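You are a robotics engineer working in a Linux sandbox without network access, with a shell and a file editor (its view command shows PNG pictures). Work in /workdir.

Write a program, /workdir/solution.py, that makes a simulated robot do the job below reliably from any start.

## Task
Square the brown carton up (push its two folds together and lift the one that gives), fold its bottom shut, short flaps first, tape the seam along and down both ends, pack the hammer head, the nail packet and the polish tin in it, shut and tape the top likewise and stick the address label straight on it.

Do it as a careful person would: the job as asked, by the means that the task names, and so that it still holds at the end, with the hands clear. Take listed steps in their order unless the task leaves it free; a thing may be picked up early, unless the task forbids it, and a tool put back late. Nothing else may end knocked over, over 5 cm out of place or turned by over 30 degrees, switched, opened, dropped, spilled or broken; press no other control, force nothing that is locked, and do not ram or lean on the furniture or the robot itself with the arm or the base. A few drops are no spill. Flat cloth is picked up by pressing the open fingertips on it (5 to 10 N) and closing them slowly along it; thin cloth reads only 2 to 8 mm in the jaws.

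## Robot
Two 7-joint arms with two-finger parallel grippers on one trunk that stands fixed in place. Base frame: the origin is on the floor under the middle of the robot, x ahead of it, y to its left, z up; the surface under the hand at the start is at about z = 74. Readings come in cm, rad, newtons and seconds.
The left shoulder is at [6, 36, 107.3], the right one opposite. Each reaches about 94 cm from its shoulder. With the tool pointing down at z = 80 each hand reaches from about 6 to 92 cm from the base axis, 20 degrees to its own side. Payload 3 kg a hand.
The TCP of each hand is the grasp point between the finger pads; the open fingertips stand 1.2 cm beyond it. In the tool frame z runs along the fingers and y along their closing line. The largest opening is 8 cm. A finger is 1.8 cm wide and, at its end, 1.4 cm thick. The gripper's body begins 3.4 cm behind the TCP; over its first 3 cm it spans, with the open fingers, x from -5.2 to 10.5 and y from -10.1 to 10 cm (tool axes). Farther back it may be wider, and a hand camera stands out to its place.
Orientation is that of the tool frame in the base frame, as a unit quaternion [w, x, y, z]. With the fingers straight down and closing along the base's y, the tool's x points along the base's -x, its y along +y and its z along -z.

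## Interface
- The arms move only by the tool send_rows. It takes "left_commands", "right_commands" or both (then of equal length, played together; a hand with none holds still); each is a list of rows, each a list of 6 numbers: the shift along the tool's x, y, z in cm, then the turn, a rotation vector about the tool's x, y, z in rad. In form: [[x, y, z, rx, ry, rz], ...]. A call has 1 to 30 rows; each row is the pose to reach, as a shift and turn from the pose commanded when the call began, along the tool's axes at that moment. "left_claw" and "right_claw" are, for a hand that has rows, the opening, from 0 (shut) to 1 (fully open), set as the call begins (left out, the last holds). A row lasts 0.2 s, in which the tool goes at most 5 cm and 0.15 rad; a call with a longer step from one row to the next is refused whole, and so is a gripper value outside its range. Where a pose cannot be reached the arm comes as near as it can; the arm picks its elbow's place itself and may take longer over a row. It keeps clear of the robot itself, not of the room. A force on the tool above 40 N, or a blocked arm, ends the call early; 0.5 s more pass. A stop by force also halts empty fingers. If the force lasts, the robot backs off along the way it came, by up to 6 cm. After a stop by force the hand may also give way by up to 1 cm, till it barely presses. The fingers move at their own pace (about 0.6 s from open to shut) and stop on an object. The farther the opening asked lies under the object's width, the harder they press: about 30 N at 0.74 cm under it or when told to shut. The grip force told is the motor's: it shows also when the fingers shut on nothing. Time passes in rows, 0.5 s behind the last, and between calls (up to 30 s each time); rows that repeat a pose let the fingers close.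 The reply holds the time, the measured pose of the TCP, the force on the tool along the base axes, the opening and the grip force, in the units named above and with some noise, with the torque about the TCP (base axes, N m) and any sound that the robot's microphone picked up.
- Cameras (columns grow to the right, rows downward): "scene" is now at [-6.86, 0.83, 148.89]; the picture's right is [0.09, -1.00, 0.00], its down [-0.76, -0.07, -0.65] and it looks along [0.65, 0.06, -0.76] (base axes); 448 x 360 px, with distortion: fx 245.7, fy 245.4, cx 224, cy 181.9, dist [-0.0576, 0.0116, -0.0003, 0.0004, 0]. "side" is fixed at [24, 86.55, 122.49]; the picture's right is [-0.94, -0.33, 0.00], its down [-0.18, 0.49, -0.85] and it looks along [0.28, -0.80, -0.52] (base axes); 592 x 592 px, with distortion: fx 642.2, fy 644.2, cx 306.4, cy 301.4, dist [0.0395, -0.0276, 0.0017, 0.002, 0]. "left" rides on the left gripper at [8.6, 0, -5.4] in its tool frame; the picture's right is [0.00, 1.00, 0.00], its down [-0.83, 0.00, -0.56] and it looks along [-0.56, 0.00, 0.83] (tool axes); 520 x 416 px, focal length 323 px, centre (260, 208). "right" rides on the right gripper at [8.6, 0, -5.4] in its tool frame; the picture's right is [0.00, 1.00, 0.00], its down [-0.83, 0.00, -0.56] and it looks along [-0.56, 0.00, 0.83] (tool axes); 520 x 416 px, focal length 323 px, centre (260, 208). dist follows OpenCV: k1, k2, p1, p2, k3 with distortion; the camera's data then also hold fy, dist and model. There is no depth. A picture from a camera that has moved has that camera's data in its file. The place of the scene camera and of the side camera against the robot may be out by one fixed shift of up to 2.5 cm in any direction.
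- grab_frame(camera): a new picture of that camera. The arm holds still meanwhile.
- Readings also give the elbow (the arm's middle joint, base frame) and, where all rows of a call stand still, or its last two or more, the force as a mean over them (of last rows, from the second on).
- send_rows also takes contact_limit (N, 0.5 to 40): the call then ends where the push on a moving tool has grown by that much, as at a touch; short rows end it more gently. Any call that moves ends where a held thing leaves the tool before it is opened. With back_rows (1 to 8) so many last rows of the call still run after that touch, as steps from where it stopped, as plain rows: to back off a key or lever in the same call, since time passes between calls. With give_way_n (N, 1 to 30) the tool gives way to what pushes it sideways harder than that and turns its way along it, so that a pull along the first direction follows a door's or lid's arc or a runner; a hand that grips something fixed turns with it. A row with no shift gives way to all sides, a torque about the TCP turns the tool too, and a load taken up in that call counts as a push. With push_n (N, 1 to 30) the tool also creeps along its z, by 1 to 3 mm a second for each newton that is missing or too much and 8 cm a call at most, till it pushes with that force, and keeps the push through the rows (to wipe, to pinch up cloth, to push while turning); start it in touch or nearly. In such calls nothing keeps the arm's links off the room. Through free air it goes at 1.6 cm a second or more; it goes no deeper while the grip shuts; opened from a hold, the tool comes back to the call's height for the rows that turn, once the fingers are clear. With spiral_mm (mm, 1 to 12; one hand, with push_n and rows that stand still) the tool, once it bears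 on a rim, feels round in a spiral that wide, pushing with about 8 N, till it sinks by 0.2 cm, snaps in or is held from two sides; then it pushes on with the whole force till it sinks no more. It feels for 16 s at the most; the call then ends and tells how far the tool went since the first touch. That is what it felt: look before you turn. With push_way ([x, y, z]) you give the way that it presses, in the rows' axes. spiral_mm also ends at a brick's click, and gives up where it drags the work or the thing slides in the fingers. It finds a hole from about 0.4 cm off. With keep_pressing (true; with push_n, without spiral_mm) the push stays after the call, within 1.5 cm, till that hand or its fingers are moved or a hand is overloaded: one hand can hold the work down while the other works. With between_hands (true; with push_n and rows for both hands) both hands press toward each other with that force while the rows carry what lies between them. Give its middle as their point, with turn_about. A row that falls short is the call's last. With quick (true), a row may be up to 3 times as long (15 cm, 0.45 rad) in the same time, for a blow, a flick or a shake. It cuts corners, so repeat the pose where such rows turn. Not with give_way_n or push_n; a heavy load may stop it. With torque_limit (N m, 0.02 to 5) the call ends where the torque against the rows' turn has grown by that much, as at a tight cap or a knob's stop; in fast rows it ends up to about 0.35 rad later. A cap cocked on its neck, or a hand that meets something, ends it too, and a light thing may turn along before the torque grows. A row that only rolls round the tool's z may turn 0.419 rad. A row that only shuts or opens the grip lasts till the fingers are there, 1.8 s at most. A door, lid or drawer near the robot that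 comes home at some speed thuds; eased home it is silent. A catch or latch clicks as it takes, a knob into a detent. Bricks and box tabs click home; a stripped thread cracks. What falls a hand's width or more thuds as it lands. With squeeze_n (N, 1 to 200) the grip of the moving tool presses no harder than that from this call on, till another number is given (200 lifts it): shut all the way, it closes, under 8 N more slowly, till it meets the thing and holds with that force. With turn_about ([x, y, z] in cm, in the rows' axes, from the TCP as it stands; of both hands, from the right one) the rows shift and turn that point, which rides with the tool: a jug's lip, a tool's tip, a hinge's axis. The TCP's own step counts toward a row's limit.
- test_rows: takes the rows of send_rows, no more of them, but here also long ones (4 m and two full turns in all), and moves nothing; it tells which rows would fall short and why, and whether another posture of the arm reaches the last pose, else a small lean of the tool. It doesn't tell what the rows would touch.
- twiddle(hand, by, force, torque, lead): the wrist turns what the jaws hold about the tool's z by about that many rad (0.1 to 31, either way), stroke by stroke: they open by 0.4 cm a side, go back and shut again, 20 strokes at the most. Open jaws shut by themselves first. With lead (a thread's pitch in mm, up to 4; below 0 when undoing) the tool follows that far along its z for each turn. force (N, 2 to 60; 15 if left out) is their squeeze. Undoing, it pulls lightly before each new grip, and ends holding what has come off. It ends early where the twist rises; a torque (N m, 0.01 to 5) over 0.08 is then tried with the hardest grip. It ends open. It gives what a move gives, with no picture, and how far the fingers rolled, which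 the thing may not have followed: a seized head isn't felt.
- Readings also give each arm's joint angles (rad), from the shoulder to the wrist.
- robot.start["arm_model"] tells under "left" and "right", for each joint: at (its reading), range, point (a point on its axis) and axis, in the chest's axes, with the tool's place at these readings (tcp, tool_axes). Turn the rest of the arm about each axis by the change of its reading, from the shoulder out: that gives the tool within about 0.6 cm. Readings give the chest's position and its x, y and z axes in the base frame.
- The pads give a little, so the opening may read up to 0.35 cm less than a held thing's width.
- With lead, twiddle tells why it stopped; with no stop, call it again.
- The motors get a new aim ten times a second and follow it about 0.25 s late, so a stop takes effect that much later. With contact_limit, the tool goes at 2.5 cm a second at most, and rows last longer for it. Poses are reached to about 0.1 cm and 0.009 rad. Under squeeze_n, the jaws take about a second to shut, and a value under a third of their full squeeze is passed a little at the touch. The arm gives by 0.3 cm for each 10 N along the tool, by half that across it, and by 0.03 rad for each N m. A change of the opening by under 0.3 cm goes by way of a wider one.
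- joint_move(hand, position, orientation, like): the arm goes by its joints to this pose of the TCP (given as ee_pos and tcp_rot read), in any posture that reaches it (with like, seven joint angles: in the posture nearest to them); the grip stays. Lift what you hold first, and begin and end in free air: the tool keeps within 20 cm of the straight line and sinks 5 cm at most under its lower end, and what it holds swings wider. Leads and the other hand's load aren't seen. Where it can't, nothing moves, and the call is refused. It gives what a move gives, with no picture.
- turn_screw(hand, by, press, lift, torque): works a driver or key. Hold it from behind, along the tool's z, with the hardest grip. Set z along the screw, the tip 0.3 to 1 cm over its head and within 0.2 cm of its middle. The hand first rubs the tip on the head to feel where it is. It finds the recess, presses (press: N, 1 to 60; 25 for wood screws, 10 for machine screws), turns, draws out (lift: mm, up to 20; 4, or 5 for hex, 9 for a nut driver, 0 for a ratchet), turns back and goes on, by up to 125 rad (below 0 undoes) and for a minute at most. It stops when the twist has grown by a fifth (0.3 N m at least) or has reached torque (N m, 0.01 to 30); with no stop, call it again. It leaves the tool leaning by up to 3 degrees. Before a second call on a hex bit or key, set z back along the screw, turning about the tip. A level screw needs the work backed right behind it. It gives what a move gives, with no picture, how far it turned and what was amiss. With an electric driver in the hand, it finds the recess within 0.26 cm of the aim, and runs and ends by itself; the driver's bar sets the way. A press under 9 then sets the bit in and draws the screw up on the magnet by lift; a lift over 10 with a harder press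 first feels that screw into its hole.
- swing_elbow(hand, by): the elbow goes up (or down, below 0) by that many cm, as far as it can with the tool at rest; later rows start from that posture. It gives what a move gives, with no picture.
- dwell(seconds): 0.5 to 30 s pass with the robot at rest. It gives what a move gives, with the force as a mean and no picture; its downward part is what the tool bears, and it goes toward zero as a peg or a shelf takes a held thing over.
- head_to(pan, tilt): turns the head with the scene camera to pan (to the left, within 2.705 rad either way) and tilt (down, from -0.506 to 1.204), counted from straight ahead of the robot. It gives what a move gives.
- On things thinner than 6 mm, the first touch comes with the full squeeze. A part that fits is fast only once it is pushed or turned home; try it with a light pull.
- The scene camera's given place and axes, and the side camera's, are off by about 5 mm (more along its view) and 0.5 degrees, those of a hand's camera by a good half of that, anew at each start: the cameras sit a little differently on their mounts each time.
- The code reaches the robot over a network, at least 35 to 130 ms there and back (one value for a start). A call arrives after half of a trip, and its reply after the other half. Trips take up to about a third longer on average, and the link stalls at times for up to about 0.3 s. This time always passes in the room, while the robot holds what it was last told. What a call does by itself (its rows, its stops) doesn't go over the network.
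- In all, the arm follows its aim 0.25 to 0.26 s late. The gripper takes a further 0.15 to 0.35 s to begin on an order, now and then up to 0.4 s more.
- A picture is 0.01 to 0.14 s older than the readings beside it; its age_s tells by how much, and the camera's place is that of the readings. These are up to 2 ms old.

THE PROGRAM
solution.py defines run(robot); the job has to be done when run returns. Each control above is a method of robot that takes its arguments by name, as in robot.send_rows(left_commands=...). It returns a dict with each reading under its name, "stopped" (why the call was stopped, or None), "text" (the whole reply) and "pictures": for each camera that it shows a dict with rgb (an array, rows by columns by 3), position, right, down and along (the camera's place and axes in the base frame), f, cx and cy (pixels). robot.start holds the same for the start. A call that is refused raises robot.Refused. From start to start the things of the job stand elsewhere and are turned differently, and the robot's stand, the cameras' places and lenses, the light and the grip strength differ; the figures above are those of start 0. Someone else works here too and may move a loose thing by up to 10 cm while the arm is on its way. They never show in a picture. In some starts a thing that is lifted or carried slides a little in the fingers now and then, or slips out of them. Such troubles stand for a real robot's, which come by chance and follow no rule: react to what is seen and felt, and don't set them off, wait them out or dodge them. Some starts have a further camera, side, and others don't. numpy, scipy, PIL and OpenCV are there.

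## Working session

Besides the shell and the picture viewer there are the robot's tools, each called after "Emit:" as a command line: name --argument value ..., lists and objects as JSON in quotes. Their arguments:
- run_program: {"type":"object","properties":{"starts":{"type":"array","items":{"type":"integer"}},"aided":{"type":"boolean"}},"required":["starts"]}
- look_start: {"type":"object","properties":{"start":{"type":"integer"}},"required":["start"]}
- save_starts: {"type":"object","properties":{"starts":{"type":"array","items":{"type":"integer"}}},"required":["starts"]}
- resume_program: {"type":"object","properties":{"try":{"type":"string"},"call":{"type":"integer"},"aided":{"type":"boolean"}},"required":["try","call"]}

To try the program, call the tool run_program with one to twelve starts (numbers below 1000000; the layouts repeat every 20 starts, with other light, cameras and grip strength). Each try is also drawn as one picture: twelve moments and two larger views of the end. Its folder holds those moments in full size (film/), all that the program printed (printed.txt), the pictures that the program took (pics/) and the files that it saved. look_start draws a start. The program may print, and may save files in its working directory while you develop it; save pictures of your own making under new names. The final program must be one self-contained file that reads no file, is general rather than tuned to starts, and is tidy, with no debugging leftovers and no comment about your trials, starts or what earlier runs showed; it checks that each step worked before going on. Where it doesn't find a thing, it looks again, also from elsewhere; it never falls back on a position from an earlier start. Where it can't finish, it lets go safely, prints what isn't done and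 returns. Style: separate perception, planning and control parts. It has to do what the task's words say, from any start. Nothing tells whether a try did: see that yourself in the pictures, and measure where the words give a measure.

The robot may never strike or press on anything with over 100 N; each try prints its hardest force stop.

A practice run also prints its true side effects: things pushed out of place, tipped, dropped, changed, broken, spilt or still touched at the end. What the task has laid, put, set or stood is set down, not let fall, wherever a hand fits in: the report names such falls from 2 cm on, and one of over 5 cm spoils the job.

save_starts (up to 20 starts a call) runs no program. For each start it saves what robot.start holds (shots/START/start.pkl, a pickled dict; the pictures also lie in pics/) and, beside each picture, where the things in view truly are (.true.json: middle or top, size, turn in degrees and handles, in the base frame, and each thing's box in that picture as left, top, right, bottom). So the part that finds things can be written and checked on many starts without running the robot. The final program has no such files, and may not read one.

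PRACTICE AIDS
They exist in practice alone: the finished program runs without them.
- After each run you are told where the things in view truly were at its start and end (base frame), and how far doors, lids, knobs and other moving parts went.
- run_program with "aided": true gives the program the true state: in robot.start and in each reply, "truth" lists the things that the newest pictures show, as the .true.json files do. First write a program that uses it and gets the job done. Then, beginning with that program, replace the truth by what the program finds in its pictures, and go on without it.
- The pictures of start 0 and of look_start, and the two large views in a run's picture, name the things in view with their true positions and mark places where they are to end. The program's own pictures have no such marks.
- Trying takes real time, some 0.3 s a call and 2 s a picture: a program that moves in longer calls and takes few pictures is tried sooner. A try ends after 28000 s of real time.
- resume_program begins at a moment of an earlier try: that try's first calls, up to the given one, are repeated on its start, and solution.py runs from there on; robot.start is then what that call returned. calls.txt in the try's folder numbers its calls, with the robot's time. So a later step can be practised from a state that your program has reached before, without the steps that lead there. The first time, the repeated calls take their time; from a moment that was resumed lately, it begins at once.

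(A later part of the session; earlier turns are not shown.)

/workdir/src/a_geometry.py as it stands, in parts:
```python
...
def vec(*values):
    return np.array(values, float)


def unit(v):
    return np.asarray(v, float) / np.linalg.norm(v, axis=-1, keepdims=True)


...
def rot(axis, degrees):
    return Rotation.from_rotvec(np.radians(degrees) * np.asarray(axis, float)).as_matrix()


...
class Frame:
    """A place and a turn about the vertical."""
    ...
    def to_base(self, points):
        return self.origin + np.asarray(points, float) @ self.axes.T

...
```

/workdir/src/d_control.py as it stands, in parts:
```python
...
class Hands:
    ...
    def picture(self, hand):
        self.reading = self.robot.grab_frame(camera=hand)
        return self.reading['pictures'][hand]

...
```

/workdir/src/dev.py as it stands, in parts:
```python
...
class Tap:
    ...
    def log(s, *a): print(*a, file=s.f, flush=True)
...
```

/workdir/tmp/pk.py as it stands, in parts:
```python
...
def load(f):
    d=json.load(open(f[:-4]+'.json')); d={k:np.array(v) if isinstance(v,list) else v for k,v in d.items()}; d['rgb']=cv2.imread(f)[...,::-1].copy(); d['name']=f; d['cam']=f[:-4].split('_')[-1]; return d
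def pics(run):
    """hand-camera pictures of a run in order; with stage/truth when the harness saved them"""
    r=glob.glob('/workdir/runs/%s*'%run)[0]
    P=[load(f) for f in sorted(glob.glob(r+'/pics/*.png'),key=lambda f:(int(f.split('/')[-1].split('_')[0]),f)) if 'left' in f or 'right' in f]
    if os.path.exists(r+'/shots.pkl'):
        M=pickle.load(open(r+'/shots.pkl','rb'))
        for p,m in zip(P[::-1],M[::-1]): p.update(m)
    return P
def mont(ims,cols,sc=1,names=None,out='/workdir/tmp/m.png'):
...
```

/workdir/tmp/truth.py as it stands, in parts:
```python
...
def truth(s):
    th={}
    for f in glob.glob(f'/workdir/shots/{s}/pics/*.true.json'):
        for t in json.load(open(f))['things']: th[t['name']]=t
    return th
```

```bash
cd /workdir; cat tmp/truth.py tmp/pk.py tmp/lay.py tmp/arm.py; python tmp/lay.py
```

```text
import pickle,json,glob
def truth(s):
    th={}
    for f in glob.glob(f'/workdir/shots/{s}/pics/*.true.json'):
        for t in json.load(open(f))['things']: th[t['name']]=t
    return th
import pickle,glob,cv2,numpy as np,sys,json,os
def load(f):
    d=json.load(open(f[:-4]+'.json')); d={k:np.array(v) if isinstance(v,list) else v for k,v in d.items()}; d['rgb']=cv2.imread(f)[...,::-1].copy(); d['name']=f; d['cam']=f[:-4].split('_')[-1]; return d
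def pics(run):
    """hand-camera pictures of a run in order; with stage/truth when the harness saved them"""
    r=glob.glob('/workdir/runs/%s*'%run)[0]
    P=[load(f) for f in sorted(glob.glob(r+'/pics/*.png'),key=lambda f:(int(f.split('/')[-1].split('_')[0]),f)) if 'left' in f or 'right' in f]
    if os.path.exists(r+'/shots.pkl'):
        M=pickle.load(open(r+'/shots.pkl','rb'))
        for p,m in zip(P[::-1],M[::-1]): p.update(m)
    return P
def mont(ims,cols,sc=1,names=None,out='/workdir/tmp/m.png'):
    h=max(i.shape[0] for i in ims); w=max(i.shape[1] for i in ims); T=[]
    for k,i in enumerate(ims):
        t=np.zeros((h,w,3),np.uint8); t[:i.shape[0],:i.shape[1]]=i[...,::-1] if i.ndim==3 else i[...,None]
        t=cv2.resize(t,None,fx=sc,fy=sc,interpolation=cv2.INTER_CUBIC if sc>1 else cv2.INTER_AREA)
        if names: cv2.putText(t,names[k],(3,14),0,0.45,(0,255,255),1)
        T.append(t)
    while len(T)%cols: T.append(T[0]*0)
    cv2.imwrite(out,np.vstack([np.hstack(T[i:i+cols]) for i in range(0,len(T),cols)]))
def show(P,cols,sc): mont([p['rgb'] for p in P],cols,sc,['%s %s %s'%(p['name'].split('/')[-3][:3],p.get('call',p['name'].split('/')[-1][:-4]),p.get('stage','')) for p in P])
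import sys; sys.path.insert(0,'/workdir/tmp')
from truth import truth
import numpy as np
for s in range(20):
    t=truth(s); g=t.get('red tape gun'); d=np.array(g['centre'][:2])-[57.4,-16.6] if g else np.zeros(2)
    o='%2d d(%5.1f,%5.1f)'%(s,*d)
    for n in ('brown carton','hammer head','nail packet','polish tin','label feeder'):
        if n in t:
            c=np.array(t[n]['centre'][:2])-d
            if n=='brown carton':
                a=np.radians(t[n]['yaw']); c=c+7*np.array([np.cos(a),np.sin(a)])
            o+=' %s(%4.1f,%5.1f,%4d)'%(n.split()[0][0].upper(),*c,t[n]['yaw'])
        else: o+=' '*19
    print(o)
import numpy as np, pickle
from scipy.spatial.transform import Rotation as Rot
from scipy.optimize import least_squares
S=pickle.load(open('/workdir/shots/0/start.pkl','rb')); M=S['arm_model']; CH=np.array([0,0,107.3])
def fk(h,q):
    m=M[h]; R=np.eye(3); t=np.zeros(3); pts=[]
    for i in range(7):
        p=np.array(m['point'][i]); a=np.array(m['axis'][i]); a=a/np.linalg.norm(a)
        pts.append(R@p+t+CH)
        Ri=Rot.from_rotvec(a*(q[i]-m['at'][i])).as_matrix()
        t=t+R@(p-Ri@p); R=R@Ri
    return R@np.array(m['tcp'])+t+CH, R@np.array(m['tool_axes']).T, np.array(pts)
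RG=np.array(M['left']['range'])
def ik(h,p,R,q0=None,w=0.02):
    q0=np.array(M[h]['at'] if q0 is None else q0); mid=RG.mean(1); half=(RG[:,1]-RG[:,0])/2
    def f(q):
        P,Q,pts=fk(h,q)
        return np.r_[(P-p),30*Rot.from_matrix(Q.T@R).as_rotvec(),w*(q-q0),0.3*((q-mid)/half)**5]
    r=least_squares(f,np.clip(q0,RG[:,0]+1e-3,RG[:,1]-1e-3),bounds=(RG[:,0],RG[:,1]),max_nfev=60)
    return r.x,np.linalg.norm(r.fun[:6]),np.minimum(r.x-RG[:,0],RG[:,1]-r.x)
def rep(h,p,R,q0=None,tag=''):
    q,e,m=ik(h,p,R,q0); pts=fk(h,q)[2]
    print('%-22s err %.1f margin %.2f(j%d) q %s elbow %s wrist %s'%(tag,e,m.min(),m.argmin()+1,np.round(q,1),np.round(pts[3]),np.round(pts[4])))
    return q
 0 d(  0.0,  0.0) B(51.0, 12.0, -90) H(41.1, 45.2,-103) N(50.7, 35.5, -49) P(45.3,-30.5, -61) L(65.1, 43.0, -90)
 1 d( -5.0,  0.0) B(56.0, 13.6,-109) H(42.8, 51.4,  45) N(44.7, 41.4,  92) P(48.8,-34.0, -21) L(65.1, 43.0, -90)
 2 d(  5.0, -5.0) B(47.4, 11.1, -85) H(38.3, 42.7, -65) N(47.8, 45.8,-106) P(50.4,-34.0,  10) L(60.8, 43.2, -93)
 3 d(  0.0,-10.0) B(57.6, 12.8, -58) H(56.1, 47.5,  76) N(43.3, 39.8, -48) P(42.1,-39.7,-179) L(66.5, 44.3, -90)
 4 d( -5.0,  0.0) B(49.8,  8.9, -60) H(51.4, 55.5, 118) N(49.0, 38.1,-124) P(64.6,-31.9,  51) L(65.7, 38.9,-106)
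 5 d(  5.0,  5.0) B(51.0, 12.0, -90) H(68.4, 30.5,-160) N(51.1, 44.8, 142) P(50.4,-35.3, -51) L(65.1, 43.0, -90)
 6 d(-10.0,  5.0) B(50.1, 10.6, -63) H(52.8, 50.1, 115) N(54.6, 35.7, -75) P(44.3,-37.4,  46) L(67.4, 45.0, -79)
 7 d( -5.0,-10.0) B(46.4,  4.8,-115) H(50.6, 49.5,   4) N(46.5, 35.5,-142) P(44.0,-31.7,  47) L(65.7, 35.2,-110)
 8 d(  5.0,  0.0)                    H(47.2, 46.8,-155) N(42.7, 34.7,  12) P(57.5,-35.2,-135) L(62.9, 44.7, -59)
 9 d(  0.0,  0.0) B(51.0, 12.0, -90) H(37.1, 41.7,-105) N(50.7, 42.7, 149) P(36.3,-18.7, 102) L(65.1, 43.0, -90)
10 d( 15.0, -5.0) B(49.4,  9.8, -67) H(40.9, 33.2,-169) N(49.5, 45.1, 154) P(45.2,-35.2, -24)                   
11 d( -5.0,-10.0)                    H(42.8, 40.5,-101) N(49.6, 51.5,  58) P(53.7,-33.9, -70) L(65.1, 43.0, -90)
12 d(-10.0, -5.0) B(50.7,  9.4, -68) H(39.8, 42.6, -22) N(50.5, 43.9, -82) P(52.2,-34.0,-160) L(61.3, 37.2, -87)
13 d(-10.0,-10.0) B(50.8, 11.1,-115) H(40.0, 37.4,  92) N(43.5, 53.0,-155) P(36.4,-11.0,-164) L(60.2, 41.2, -84)
14 d(  0.0,  0.0) B(52.9, 11.4, -71) H(34.3, 25.9, -97) N(40.7, 38.7, -44) P(39.0,-38.5, 136) L(57.0, 40.6,-107)
15 d(-10.0,-10.0) B(56.5,  9.3,-144) H(44.8, 35.1, -94) N(47.5, 48.0,-172) P(59.3,-33.0,-146) L(61.3, 45.8,-107)
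16 d( -5.0,-10.0)                    H(41.5, 41.6,-180) N(51.3, 54.0, -56) P(36.4,-17.2,  16) L(68.8, 43.9,-100)
17 d(-10.0, -5.0) B(47.0,  6.6, -78) H(48.9, 39.8,  63) N(57.8, 35.4,  73) P(54.8,-33.1,-171) L(74.0, 41.9, -96)
18 d(  0.0,  0.0) B(49.8, 11.5, -56) H(53.1, 47.6,-130) N(48.8, 36.8, -11) P(49.3,-33.3, -55)                   
19 d(-10.0,-10.0) B(51.0, 12.0, -90) H(47.8, 49.3, -84) N(38.9, 35.2, -84) P(44.0,-36.2,  94) L(65.1, 43.0, -90)
```

View /workdir/tmp/m.png

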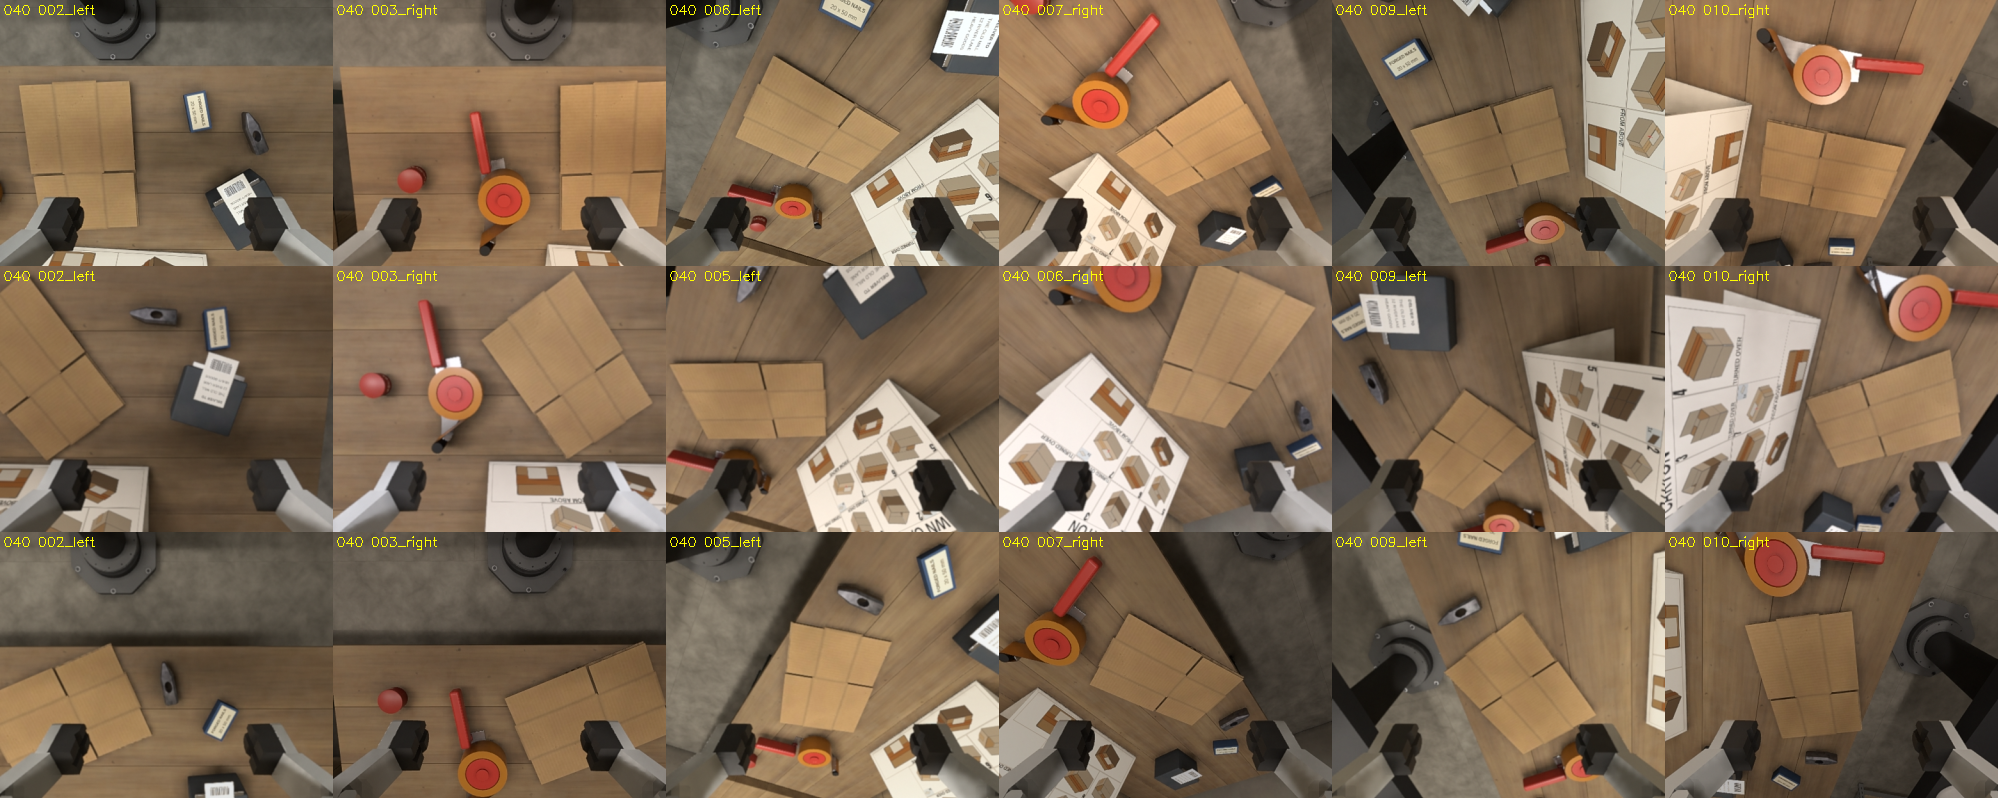

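```bash
cd /workdir; python - <<'E'
import sys; sys.path.insert(0,'tmp')
from truth import truth
import json
for n,t in truth(0).items(): print(json.dumps({k:v for k,v in t.items() if k!='box'})[:330])
E
cat runs/040_start8/log.txt | cut -c1-200; ls runs/040_start8 runs/040_start8/pics
```

```text
{"name": "brown carton", "centre": [51.0, 19.0, 74.2], "size": [20.0, 9.1, 0.4], "yaw": -90.0, "tilt": 0, "foot_top_z": [74.0, 74.3]}
{"name": "hammer head", "centre": [41.1, 45.2, 75.5], "size": [9.5, 3.0, 3.0], "yaw": -103.0, "tilt": 0, "foot_top_z": [74.0, 77.0]}
{"name": "brown carton inside", "top": [47.0, 19.0, 81.3], "size": [18.8, 12.8], "yaw": -90.0}
{"name": "nail packet", "centre": [50.7, 35.5, 75.4], "size": [8.0, 4.5, 2.8], "yaw": -49.0, "tilt": 0, "foot_top_z": [74.0, 76.8]}
{"name": "polish tin", "centre": [45.3, -30.5, 75.6], "size": [5.4, 5.4, 3.2], "yaw": -61.0, "tilt": 0, "foot_top_z": [74.0, 77.2]}
{"name": "address label", "centre": [61.3, 43.0, 81.5], "size": [5.8, 9.0, 0.0], "yaw": -90.0, "tilt": 0, "foot_top_z": [81.4, 81.6]}
{"name": "brown carton back top flap", "centre": [59.1, 5.0, 75.1], "handles": [[61.9, 5.0, 75.1]], "moves": "turns", "axis": [0.0, 1.0, 0.0], "pivot": [55.6, 5.0, 75.1], "now": 0.0, "shut_open": [90.0, 0.0]}
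{"name": "brown carton back wall", "centre": [51.0, 5.0, 75.1], "moves": "turns", "axis": [-1.0, 0.0, 0.0], "pivot": [51.0, -5.0, 74.9], "now": 178.0, "shut_open": [90.0, 0.0]}
{"name": "red tape gun", "centre": [57.4, -16.6, 76.9], "size": [30.7, 12.5, 5.8], "yaw": 10.0, "tilt": 0, "foot_top_z": [74.0, 79.8], "handles": [[48.5, -19.9, 76.9]]}
{"name": "brown carton back bottom flap", "centre": [42.9, 5.0, 75.1], "handles": [[40.1, 1.8, 75.1]], "moves": "turns", "axis": [0.0, -1.0, 0.0], "pivot": [46.4, 5.0, 75.1], "now": 0.0, "shut_open": [90.0, 0.0]}
{"name": "brown carton front top flap", "centre": [59.1, 19.0, 74.2], "handles": [[61.9, 19.0, 74.2]], "moves": "turns", "axis": [0.0, -1.0, 0.0], "pivot": [55.6, 19.0, 74.2], "now": 0.0, "shut_open": [90.0, 0.0]}
{"name": "brown carton left top flap", "centre": [58.7, 22.0, 74.8], "handles": [[61.5, 22.0, 74.8]], "moves": "turns", "axis": [0.0, 1.0, -0.03], "pivot": [55.2, 22.0, 74.8], "now": 0.0, "shut_open": [90.0, 0.0]}
{"name": "brown carton left wall", "centre": [51.0, 22.0, 74.8], "moves": "turns", "axis": [-1.0, 0.0, 0.0], "pivot": [51.0, 15.0, 74.9], "now": 2.0, "shut_open": [90.0, 0.0]}
{"name": "brown carton left bottom flap", "centre": [43.3, 22.0, 74.8], "handles": [[40.5, 19.8, 74.9]], "moves": "turns", "axis": [0.0, -1.0, 0.03], "pivot": [46.8, 22.0, 74.8], "now": 0.0, "shut_open": [90.0, 0.0]}
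{"name": "brown carton front bottom flap", "centre": [42.9, 19.0, 74.2], "handles": [[40.1, 22.2, 74.2]], "moves": "turns", "axis": [0.0, 1.0, 0.0], "pivot": [46.4, 19.0, 74.2], "now": 0.0, "shut_open": [90.0, 0.0]}
{"name": "label feeder", "centre": [65.1, 43.0, 77.7], "size": [12.0, 11.8, 7.5], "yaw": -90.0, "tilt": 0, "foot_top_z": [74.0, 81.5]}
1 survey send_   L[ 51.4  28.  111.3] F[ 0.1 -0.6  1.4] T[0.0, -0.02, -0.01] w7.99 R[ 51.3 -16.  111.4] F[-0.2 -0.3 -0.2] T[0.03, 0.02, 0.02] w8.02  
4 survey send_   L[ 49.   28.8 110.9] F[0.3 1.2 0.2] T[0.02, 0.0, -0.02] w7.99 R[ 49.  -16.9 110.9] F[-0.3 -1.  -0.7] T[0.02, 0.0, -0.02] w8.02  
7 survey send_   L[ 64.   26.6 112.2] F[-0.6  0.4 -0.2] T[0.01, 0.01, -0.01] w7.99 R[ 64.1 -14.6 112.2] F[-0.3  0.   0.5] T[-0.01, 0.04, 0.01] w8.02  
10 survey send_   L[ 44.  34. 106.] F[-0.7  0.4 -1.2] T[0.01, 0.02, -0.02] w7.99 R[ 44. -22. 106.] F[0.5 0.2 0.5] T[-0.01, 0.0, 0.0] w8.02  
11 slide send_   L[58.4  9.3 77. ] F[-0.2 -0.1  0.2] T[0.0, -0.02, 0.0] w7.99  
12 slide send_ p  L[58.4  9.2 76.4] F[-3.6  2.7  9.2] T[0.02, 0.1, -0.04] w7.99  
13 slide send_ p  L[55.  11.1 76.4] F[0.3 0.9 8.6] T[0.08, 0.12, -0.17] w7.99  
14 slide send_   L[54.8 11.1 81.1] F[-0.4  0.4  0.4] T[0.01, 0.02, 0.04] w7.99  
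15 slide send_   L[ 59.5  11.2 102.9] F[ 0.4 -0.1  0.5] T[0.04, 0.02, -0.01] w7.99  
17 drag send_   L[52.1 47.  91.3] F[-0.4 -0.5 -0.5] T[-0.01, -0.03, 0.0] w7.99  
19 drag send_   L[51.8 46.9 78.5] F[ 0.8 -0.3 -0.3] T[-0.01, 0.0, 0.0] w0.00  
20 drag send_ p  L[51.8 46.9 78.2] F[-4.  -0.7  7.3] T[0.02, 0.02, 0.01] w0.00  
21 drag send_ p  L[47.  50.8 78.2] F[ 2.4 -0.5  5.9] T[0.0, 0.02, -0.04] w0.00  
22 drag send_   L[46.7 50.9 90. ] F[ 1.2  0.  -0.8] T[0.0, 0.0, 0.0] w0.00  
23 drag send_   L[52.4 46.9 91.3] F[ 0.6 -1.  -0.3] T[-0.02, 0.01, -0.05] w7.99  
runs/040_start8:
calls.txt
film
film.png
log.txt
pics
printed.txt
solution.py
start.pkl

runs/040_start8/pics:
000_left.json
000_left.png
000_right.json
000_right.png
000_scene.json
000_scene.png
000_side.json
000_side.png
002_left.json
002_left.png
003_right.json
003_right.png
006_left.json
006_left.png
007_right.json
007_right.png
009_left.json
009_left.png
010_right.json
010_right.png
019_left.json
019_left.png
022_left.json
022_left.png
030_left.json
030_left.png
```

```bash
cd /workdir
python - <<'E'
import sys,pickle; sys.path.insert(0,'tmp')
from pk import *
ims=[];N=[]
for s in range(20):
    S=pickle.load(open(f'shots/{s}/start.pkl','rb'))
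    print(s,S['left_ee_pos'],S['right_ee_pos'],S['left_tcp_rot'],S['right_tcp_rot'],list(S['pictures']), round(S['pictures']['left']['f']),round(S['pictures']['right']['f']))
    for h in('left','right'): ims.append(S['pictures'][h]['rgb']);N.append(f'{s}{h[0]}')
print({k:v for k,v in S['pictures']['left'].items() if k!='rgb'})
mont(ims,8,0.48,N)
E
```

```text
0 [43.6, 38.27, 106.48] [55.84, -1.86, 100.7] [0.0, 0.0, 1.0, 0.0] [0.0, 0.0, 1.0, 0.0] ['scene', 'right', 'left', 'side'] 323 323
1 [39.29, 40.36, 99.57] [57.08, 3.65, 103.21] [0.0, 0.0, 1.0, 0.0] [0.0, 0.0, 1.0, 0.0] ['scene', 'right', 'left', 'side'] 323 323
2 [46.42, 38.91, 105.59] [68.16, -2.07, 101.6] [0.0, 0.0, 1.0, 0.0] [0.0, 0.0, 1.0, 0.0] ['scene', 'right', 'left', 'side'] 323 323
3 [56.35, 31.73, 101.74] [52.92, -11.13, 106.85] [0.0, 0.0, 1.0, 0.0] [0.0, 0.0, 1.0, 0.0] ['scene', 'right', 'left', 'side'] 323 323
4 [45.52, 44.81, 102.09] [48.3, -4.46, 99.63] [0.0, 0.0, 1.0, 0.0] [0.0, -0.001, 1.0, 0.0] ['scene', 'right', 'left', 'side'] 323 323
5 [39.69, 43.9, 98.91] [40.88, 3.87, 106.29] [0.0, 0.0, 1.0, 0.0] [0.0, 0.0, 1.0, 0.0] ['scene', 'right', 'left', 'side'] 323 323
6 [38.39, 55.13, 99.0] [47.78, 8.34, 103.62] [0.0, 0.0, 1.0, 0.0] [0.0, 0.0, 1.0, 0.0] ['scene', 'right', 'left', 'side'] 323 323
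7 [48.96, 26.04, 107.27] [62.4, -11.83, 99.16] [0.0, 0.0, 1.0, 0.0] [0.0, 0.0, 1.0, 0.0] ['scene', 'right', 'left', 'side'] 323 323
8 [46.08, 29.83, 98.95] [58.3, -2.95, 108.3] [0.0, 0.0, 1.0, 0.0] [0.0, 0.0, 1.0, 0.0] ['scene', 'right', 'left', 'side'] 323 323
9 [44.24, 50.52, 99.22] [51.67, 1.8, 99.6] [0.0, 0.0, 1.0, 0.0] [0.0, 0.0, 1.0, 0.0] ['scene', 'right', 'left', 'side'] 323 323
10 [45.7, 32.32, 103.94] [66.72, -13.94, 101.05] [0.0, 0.0, 1.0, 0.0] [0.0, 0.0, 1.0, 0.0] ['scene', 'right', 'left', 'side'] 323 323
11 [44.17, 28.44, 104.77] [47.87, -7.95, 103.22] [0.0, 0.0, 1.0, 0.0] [0.0, 0.0, 1.0, 0.0] ['scene', 'right', 'left', 'side'] 323 323
12 [39.36, 39.61, 107.21] [61.97, -2.07, 101.91] [0.0, 0.0, 1.0, 0.0] [0.0, 0.0, 1.0, 0.0] ['scene', 'right', 'left', 'side'] 323 323
13 [46.77, 42.28, 108.19] [53.97, -1.77, 108.18] [0.0, 0.0, 1.0, 0.0] [0.0, 0.0, 1.0, 0.0] ['scene', 'right', 'left', 'side'] 323 323
14 [41.82, 34.72, 104.8] [63.74, 1.7, 102.61] [0.0, 0.0, 1.0, 0.0] [0.0, 0.0, 1.0, 0.0] ['scene', 'right', 'left', 'side'] 323 323
15 [53.71, 38.81, 104.74] [59.84, -18.64, 103.15] [0.0, 0.0, 1.0, 0.0] [0.0, 0.0, 1.0, 0.0] ['scene', 'right', 'left', 'side'] 323 323
16 [43.05, 33.29, 102.69] [51.43, -4.38, 99.67] [0.0, 0.0, 1.0, 0.0] [0.0, 0.0, 1.0, 0.0] ['scene', 'right', 'left', 'side'] 323 323
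17 [55.68, 38.18, 98.95] [62.21, -10.71, 100.69] [0.0, 0.0, 1.0, 0.0] [0.0, 0.0, 1.0, 0.0] ['scene', 'right', 'left', 'side'] 323 323
18 [39.67, 37.25, 101.65] [65.16, 2.76, 104.34] [0.0, 0.0, 1.0, 0.0] [0.0, 0.0, 1.0, 0.0] ['scene', 'right', 'left', 'side'] 323 323
19 [46.18, 42.32, 105.13] [60.82, -10.67, 106.68] [0.0, 0.0, 1.0, 0.0] [0.0, 0.0, 1.0, 0.0] ['scene', 'right', 'left', 'side'] 323 323
{'position': array([ 37.59,  42.29, 110.64]), 'right': array([-1.4e-03,  1.0e+00, -1.0e-04]), 'down': array([0.8273, 0.0012, 0.5618]), 'along': array([ 5.618e-01,  8.000e-04, -8.273e-01]), 'f': 323.0, 'cx': 260.0, 'cy': 208.0, 'age_s': 0.022}
```

View /workdir/tmp/m.png

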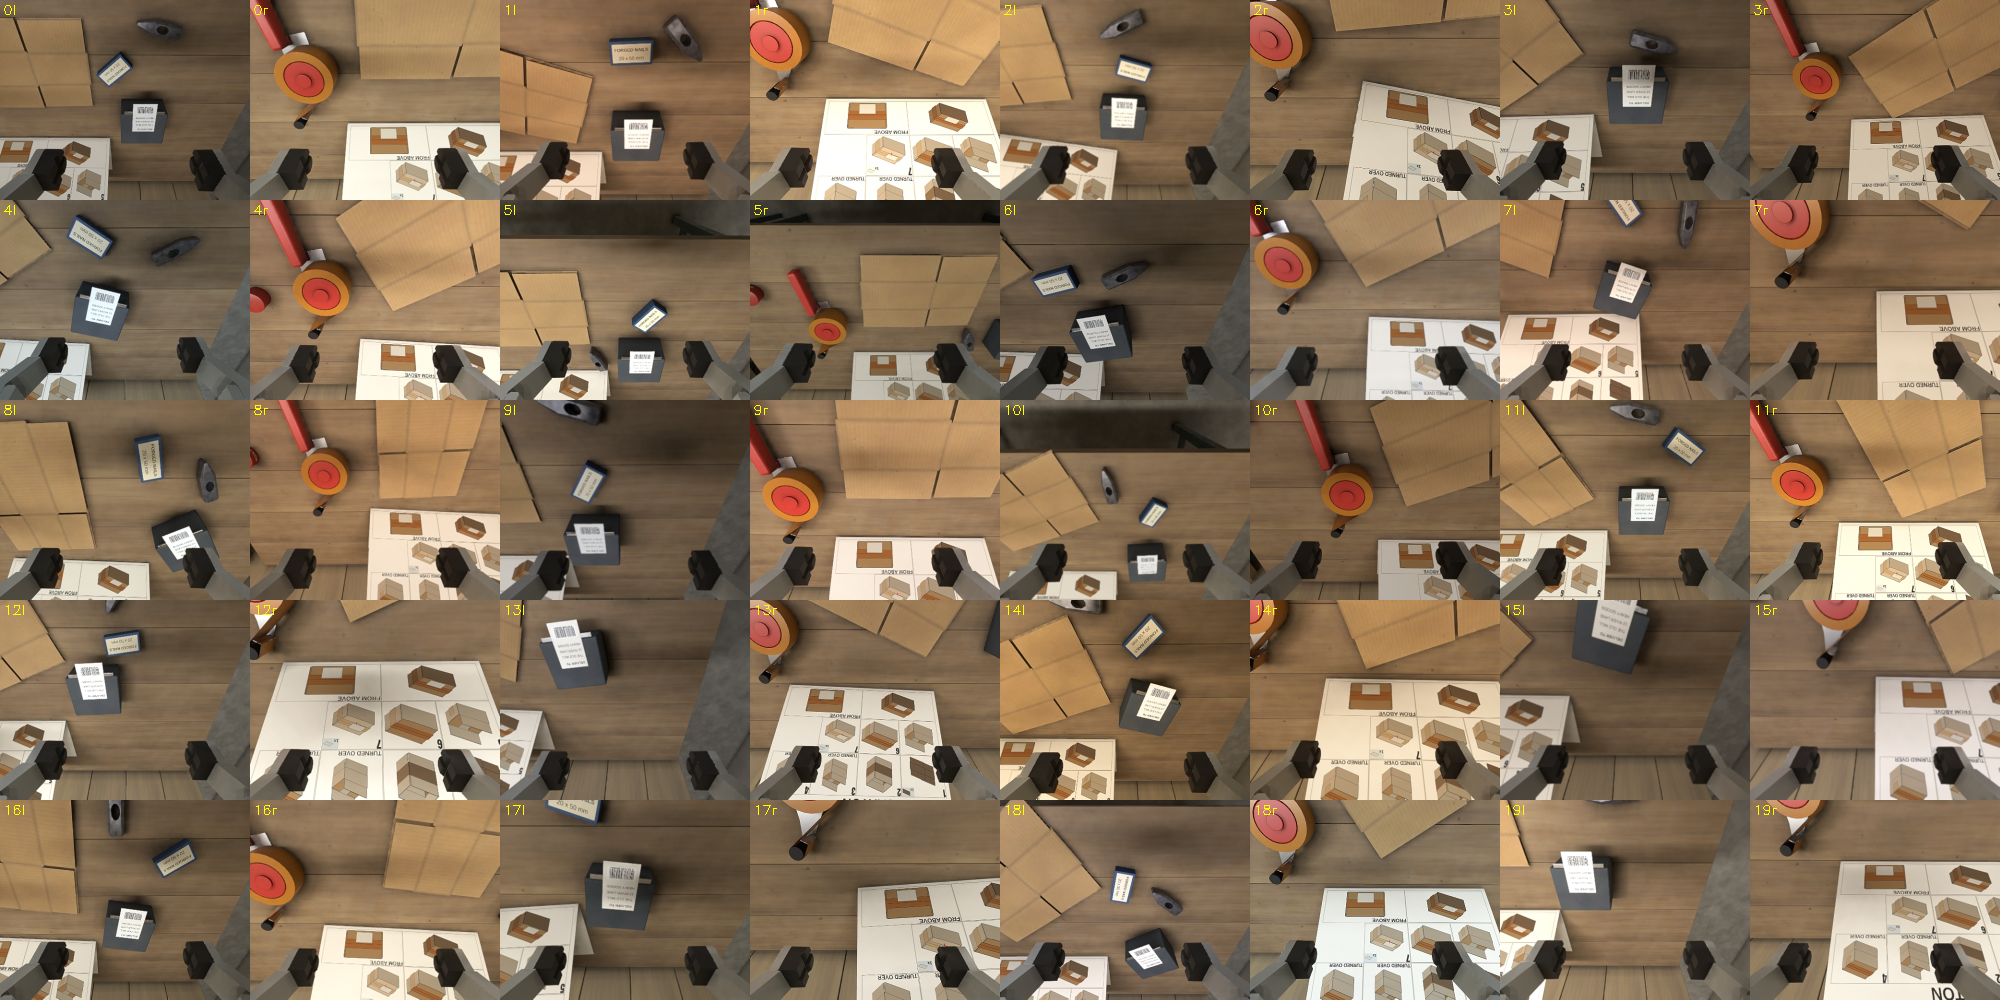

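```bash
cd /workdir; cat > tmp/c1.py <<'E'
import sys,pickle; sys.path.insert(0,'tmp')
from pk import *
from truth import truth
import matplotlib; matplotlib.use('Agg')
E
python -c "import matplotlib" 2>&1 | tail -1
cat > tmp/c1.py <<'E'
import sys,pickle; sys.path.insert(0,'tmp')
from pk import *
from truth import truth
def feat(p):
    im=cv2.GaussianBlur(p['rgb'].astype(np.float32),(0,0),1.0)+6
    L=np.log(im); return np.dstack([L[...,0]-L[...,1],L[...,1]-L[...,2],L.mean(2)])
ims=[]
for s,h in ((0,'left'),(1,'left'),(4,'left'),(6,'left'),(8,'left'),(14,'left'),(18,'left'),(6,'right'),(9,'left'),(3,'right')):
    p=pickle.load(open(f'shots/{s}/start.pkl','rb'))['pictures'][h]; F=feat(p); m=np.median(F[:280].reshape(-1,3),0); print(s,h,m.round(2)); F-=m
    ims+=[p['rgb'],np.clip(128+F[...,0]*500,0,255).astype(np.uint8),np.clip(128+F[...,1]*350,0,255).astype(np.uint8)]
mont(ims,6,0.62)
E
python tmp/c1.py
```

```text
ModuleNotFoundError: No module named 'matplotlib'
0 left [0.19 0.26 4.51]
1 left [0.27 0.31 4.69]
4 left [0.12 0.19 4.57]
6 left [0.17 0.23 4.32]
8 left [0.18 0.27 4.7 ]
14 left [0.25 0.38 4.58]
18 left [0.18 0.22 4.71]
6 right [0.17 0.22 4.79]
9 left [0.18 0.23 4.38]
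3 right [0.25 0.33 4.61]
```

View /workdir/tmp/m.png

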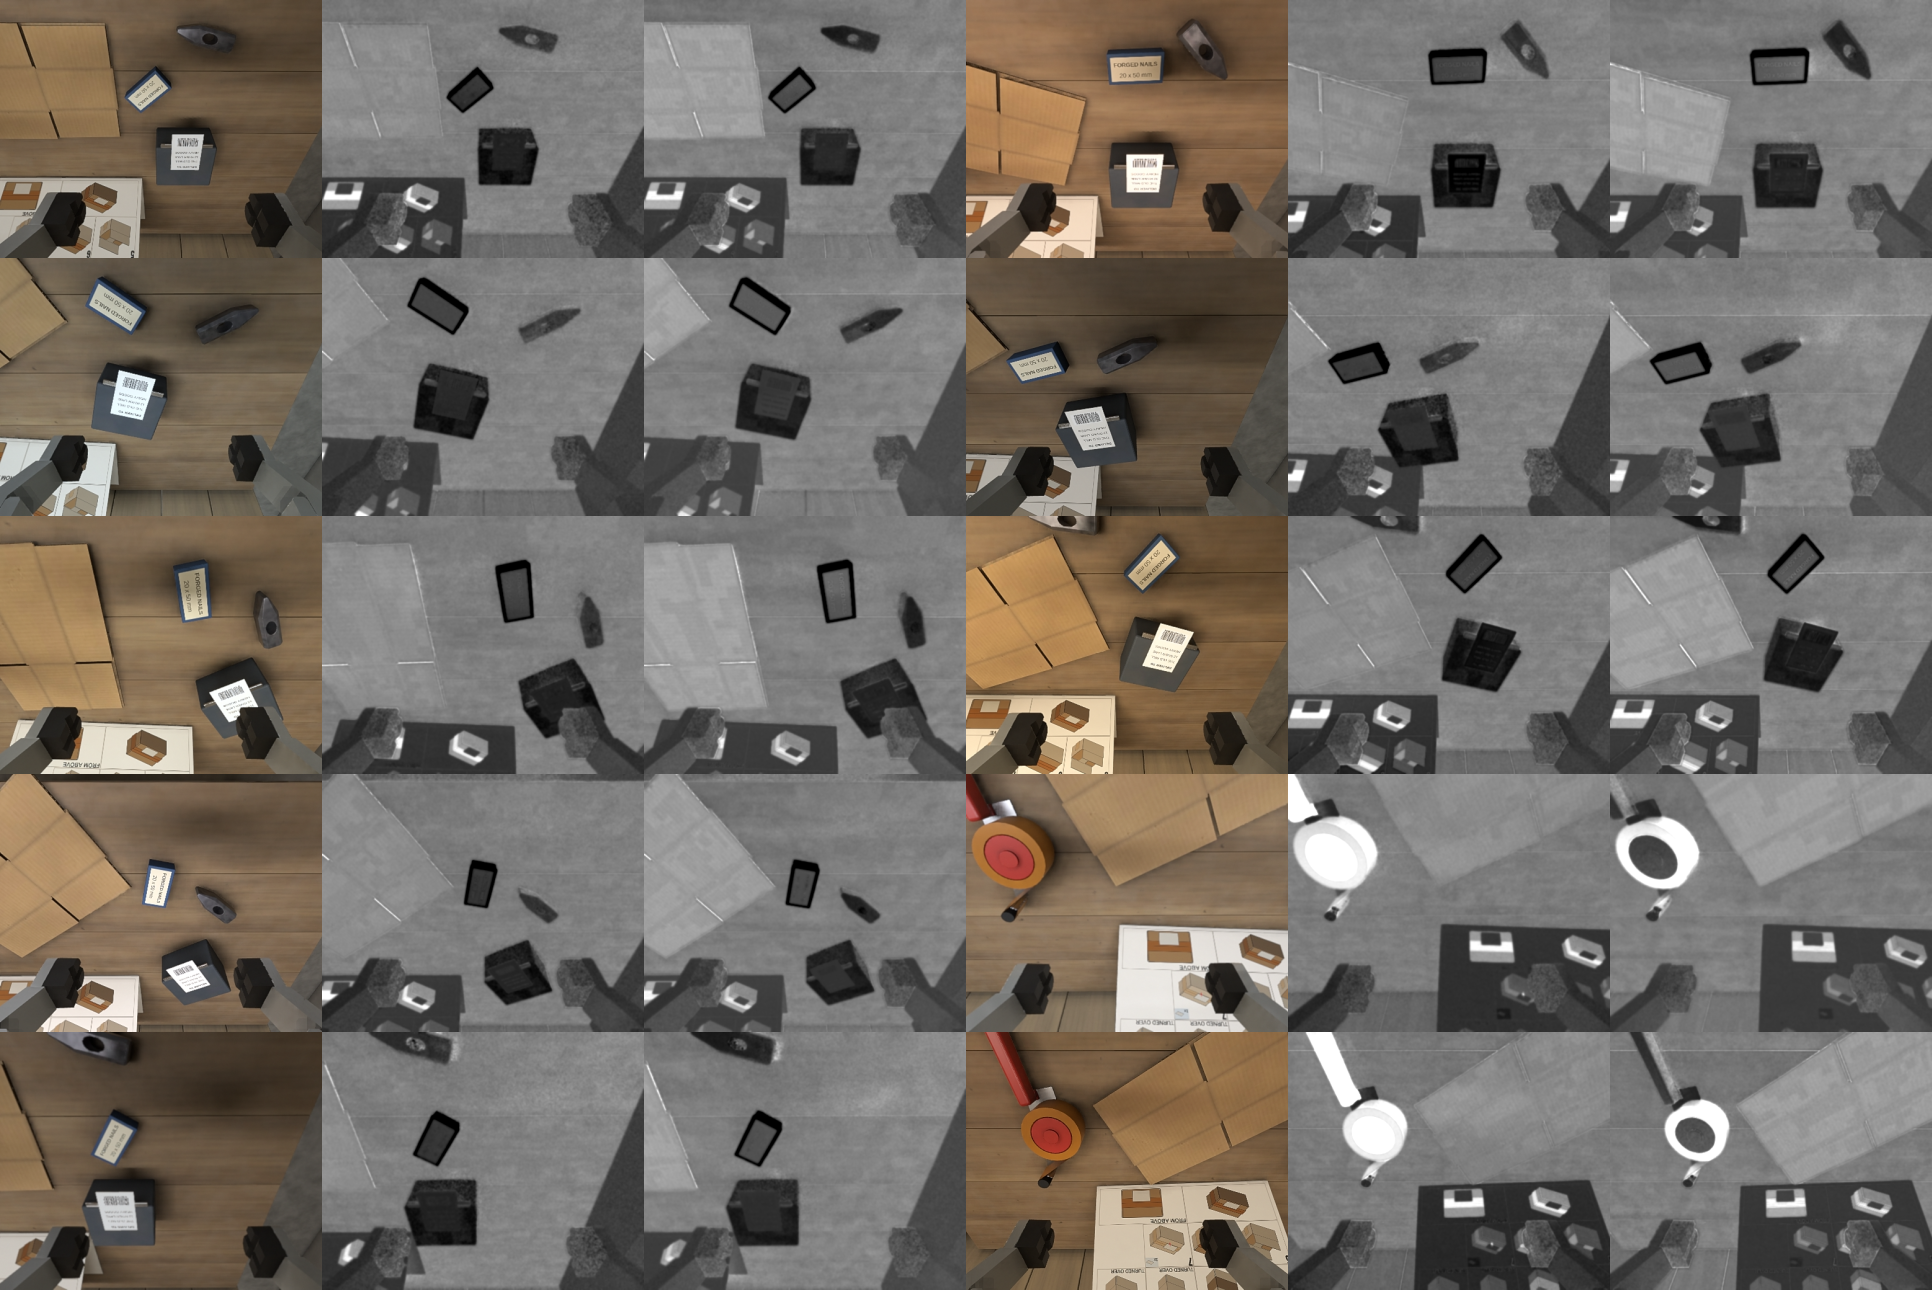

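```bash
cd /workdir
cat > src/b_perception.py <<'E'


# ======================================================================================================
# Perception
# ======================================================================================================

@dataclass(frozen=True)
class View:
    """A hand camera's picture with the camera's place; the columns of axes are its right, down and along."""
    hand: str
    rgb: np.ndarray
    position: np.ndarray
    axes: np.ndarray
    focal: float
    centre: np.ndarray
    tint: np.ndarray = None     # log of red/green, green/blue and brightness, each against the table's
    valid: np.ndarray = None    # pixels that the fingers do not hide

    @staticmethod
    def of(hand, picture):
        axes = np.column_stack([picture[name] for name in ('right', 'down', 'along')])
        return View(hand, picture['rgb'], vec(*picture['position']), Rotation.from_matrix(axes).as_matrix(),
                    picture['f'], vec(picture['cx'], picture['cy']) - 0.5)

    def remounted(self, mount):
        """The view with its camera shifted (cm) and turned (degrees) in its own axes."""
        return replace(self, position=self.position + self.axes @ mount[:3], axes=self.axes @ rot(mount[3:], 1.0))

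    def project(self, points):
        local = (points - self.position) @ self.axes
        return self.centre + self.focal * local[..., :2] / np.maximum(local[..., 2:], 1.0)

    def rays(self, pixels):
        return unit(np.column_stack([(pixels - self.centre) / self.focal, np.ones(len(pixels))]) @ self.axes.T)

    def sample(self, image, points):
        """Values of an image where points (rows by columns by 3) are seen; zero outside the picture."""
        pixels = self.project(points).astype(np.float32)
        return cv2.remap(image.astype(np.float32), pixels[..., 0], pixels[..., 1], cv2.INTER_LINEAR)


def finger_free(shape):
    """Mask of the pixels that the open fingers leave free."""
    rows, columns = np.indices(shape[:2]) / vec(*shape[:2])[:, None, None]
    return ((rows < 0.66) | (np.abs(columns - 0.5) < 0.19)).astype(np.float32)


def calibrate_mounts(views, table):
    """Shift and turn of each hand's camera on its mount, such that features seen twice line up."""
    sift = cv2.SIFT_create(nfeatures=1500, contrastThreshold=0.012)
    features = [sift.detectAndCompute(cv2.cvtColor(view.rgb, cv2.COLOR_RGB2GRAY), finger_free(view.rgb.shape).astype(np.uint8))
                for view in views]
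    pairs = []
    for (i, (points_i, marks_i)), (j, (points_j, marks_j)) in itertools.combinations(enumerate(features), 2):
        if min(len(points_i), len(points_j)) < 2:
            continue
        matches = [m for m, second in cv2.BFMatcher().knnMatch(marks_i, marks_j, k=2) if m.distance < 0.8 * second.distance]
        if matches:
            pairs.append((i, j, np.array([points_i[m.queryIdx].pt for m in matches]) - 0.25,
                          np.array([points_j[m.trainIdx].pt for m in matches]) - 0.25))

    def misses(mounts):
        """For each match, by how much its two rays miss each other and at what height."""
        moved = [view.remounted(mounts[:6] if view.hand == 'left' else mounts[6:]) for view in views]
        gaps, heights = [], []
        for i, j, pixels_i, pixels_j in pairs:
            first, second, offset = moved[i].rays(pixels_i), moved[j].rays(pixels_j), moved[j].position - moved[i].position
            normal = np.cross(first, second)
            size = np.linalg.norm(normal, axis=1) + 1e-9
            gaps.append(normal @ offset / size)
            heights.append(moved[i].position[2] + first[:, 2] * np.sum(np.cross(offset, second) * normal, axis=1) / size ** 2)
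        return np.concatenate(gaps), np.concatenate(heights) - table

    mounts = np.zeros(12)
    if pairs:
        gaps, heights = misses(mounts)
        good = (np.abs(gaps) < 1.5) & (heights > -2.5) & (heights < 30)
        for scale in (0.3, 0.1, 0.05):
            mounts = optimize.least_squares(lambda m: np.r_[misses(m)[0][good], 0.15 * m], mounts, loss='cauchy', f_scale=scale).x
    return {'left': mounts[:6], 'right': mounts[6:]}
E
cat > tmp/cal.py <<'E'
import sys,time; sys.path.insert(0,'/workdir/tmp')
from pk import *
exec(open('/workdir/src/a_geometry.py').read()+open('/workdir/src/b_perception.py').read())
np.set_printoptions(precision=2,suppress=True,linewidth=200)
for r in ('040_start8','040_start15','040_start10'):
    P=pics(r); V=[View.of(p['cam'],p) for p in P]
    for sub in (V[:8],V[2:8],V):
        t=time.time(); m=calibrate_mounts(sub,74); print(r,len(sub),m['left'],m['right'],round(time.time()-t,1))
E
python tmp/cal.py
```

```text
040_start8 8 [ 0.14 -0.13  0.24 -0.12 -0.    0.09] [-0.14 -0.17  0.25 -0.03  0.17  0.32] 1.8
040_start8 6 [ 0.1  -0.16  0.16 -0.15  0.06  0.07] [-0.13 -0.2   0.18 -0.08  0.17  0.31] 1.1
040_start8 11 [ 0.15 -0.13  0.22 -0.09 -0.    0.01] [-0.15 -0.14  0.25 -0.    0.18  0.32] 2.5
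040_start15 8 [-0.06  0.08 -0.02 -0.05 -0.24  0.06] [-0.14 -0.21 -0.38 -0.21 -0.02 -0.11] 1.7
040_start15 6 [-0.04  0.09  0.11 -0.05 -0.29  0.09] [-0.11 -0.15 -0.21 -0.18 -0.03 -0.16] 1.1
040_start15 10 [-0.05  0.04 -0.02 -0.1  -0.24  0.05] [-0.14 -0.2  -0.38 -0.21 -0.02 -0.12] 2.4
040_start10 8 [ 0.02  0.08 -0.15  0.18 -0.2   0.08] [-0.21  0.07 -0.36 -0.14 -0.15 -0.09] 2.0
040_start10 6 [ 0.05  0.12 -0.14  0.26 -0.23 -0.01] [-0.36  0.09 -0.34 -0.11 -0.   -0.08] 1.0
040_start10 8 [ 0.02  0.08 -0.15  0.18 -0.2   0.08] [-0.21  0.07 -0.36 -0.14 -0.15 -0.09] 1.6
```

```bash
cd /workdir; cat > tmp/r2.py <<'E'
import sys,time; sys.path.insert(0,'/workdir/tmp')
from pk import *
from truth import truth
exec(open('/workdir/src/a_geometry.py').read()+open('/workdir/src/b_perception.py').read())
P=pics('040_start8'); V=[View.of(p['cam'],p) for p in P]; m=calibrate_mounts(V,74); V=[v.remounted(m[v.hand]) for v in V]
T=truth(8)
def rect(v,F,z,ur,vr,res):
    U,W=np.meshgrid(np.arange(ur[0],ur[1],1/res),np.arange(vr[1],vr[0],-1/res))
    im=v.sample(v.rgb,F.to_base(np.dstack([U,W,U*0+z]))).astype(np.uint8)
    for a in range(ur[0],ur[1]+1):
        for c in range(vr[0],vr[1]+1):
            big=a%5==0 and c%5==0
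            cv2.circle(im,(int((a-ur[0])*res),int((vr[1]-c)*res)),2 if big else 0,(0,255,0) if big else (0,255,255),-1)
    return im
F=lambda n,d=0:Frame(vec(*T[n]['centre'][:2],74),T[n]['yaw']+d)
ims=[rect(V[3],F('red tape gun'),5.6,(-16,16),(-10,10),20),rect(V[3],F('red tape gun'),4.2,(-16,16),(-10,10),20),rect(V[7],F('red tape gun'),4.2,(-16,16),(-10,10),20),
 rect(V[9],F('hammer head'),3,(-8,8),(-5,5),40),rect(V[2],F('label feeder',90),7.5,(-12,12),(-8,8),25),rect(V[4],F('label feeder',90),7.5,(-12,12),(-8,8),25)]
mont(ims,3,1)
E
python tmp/r2.py
```

```text
(no output)
```

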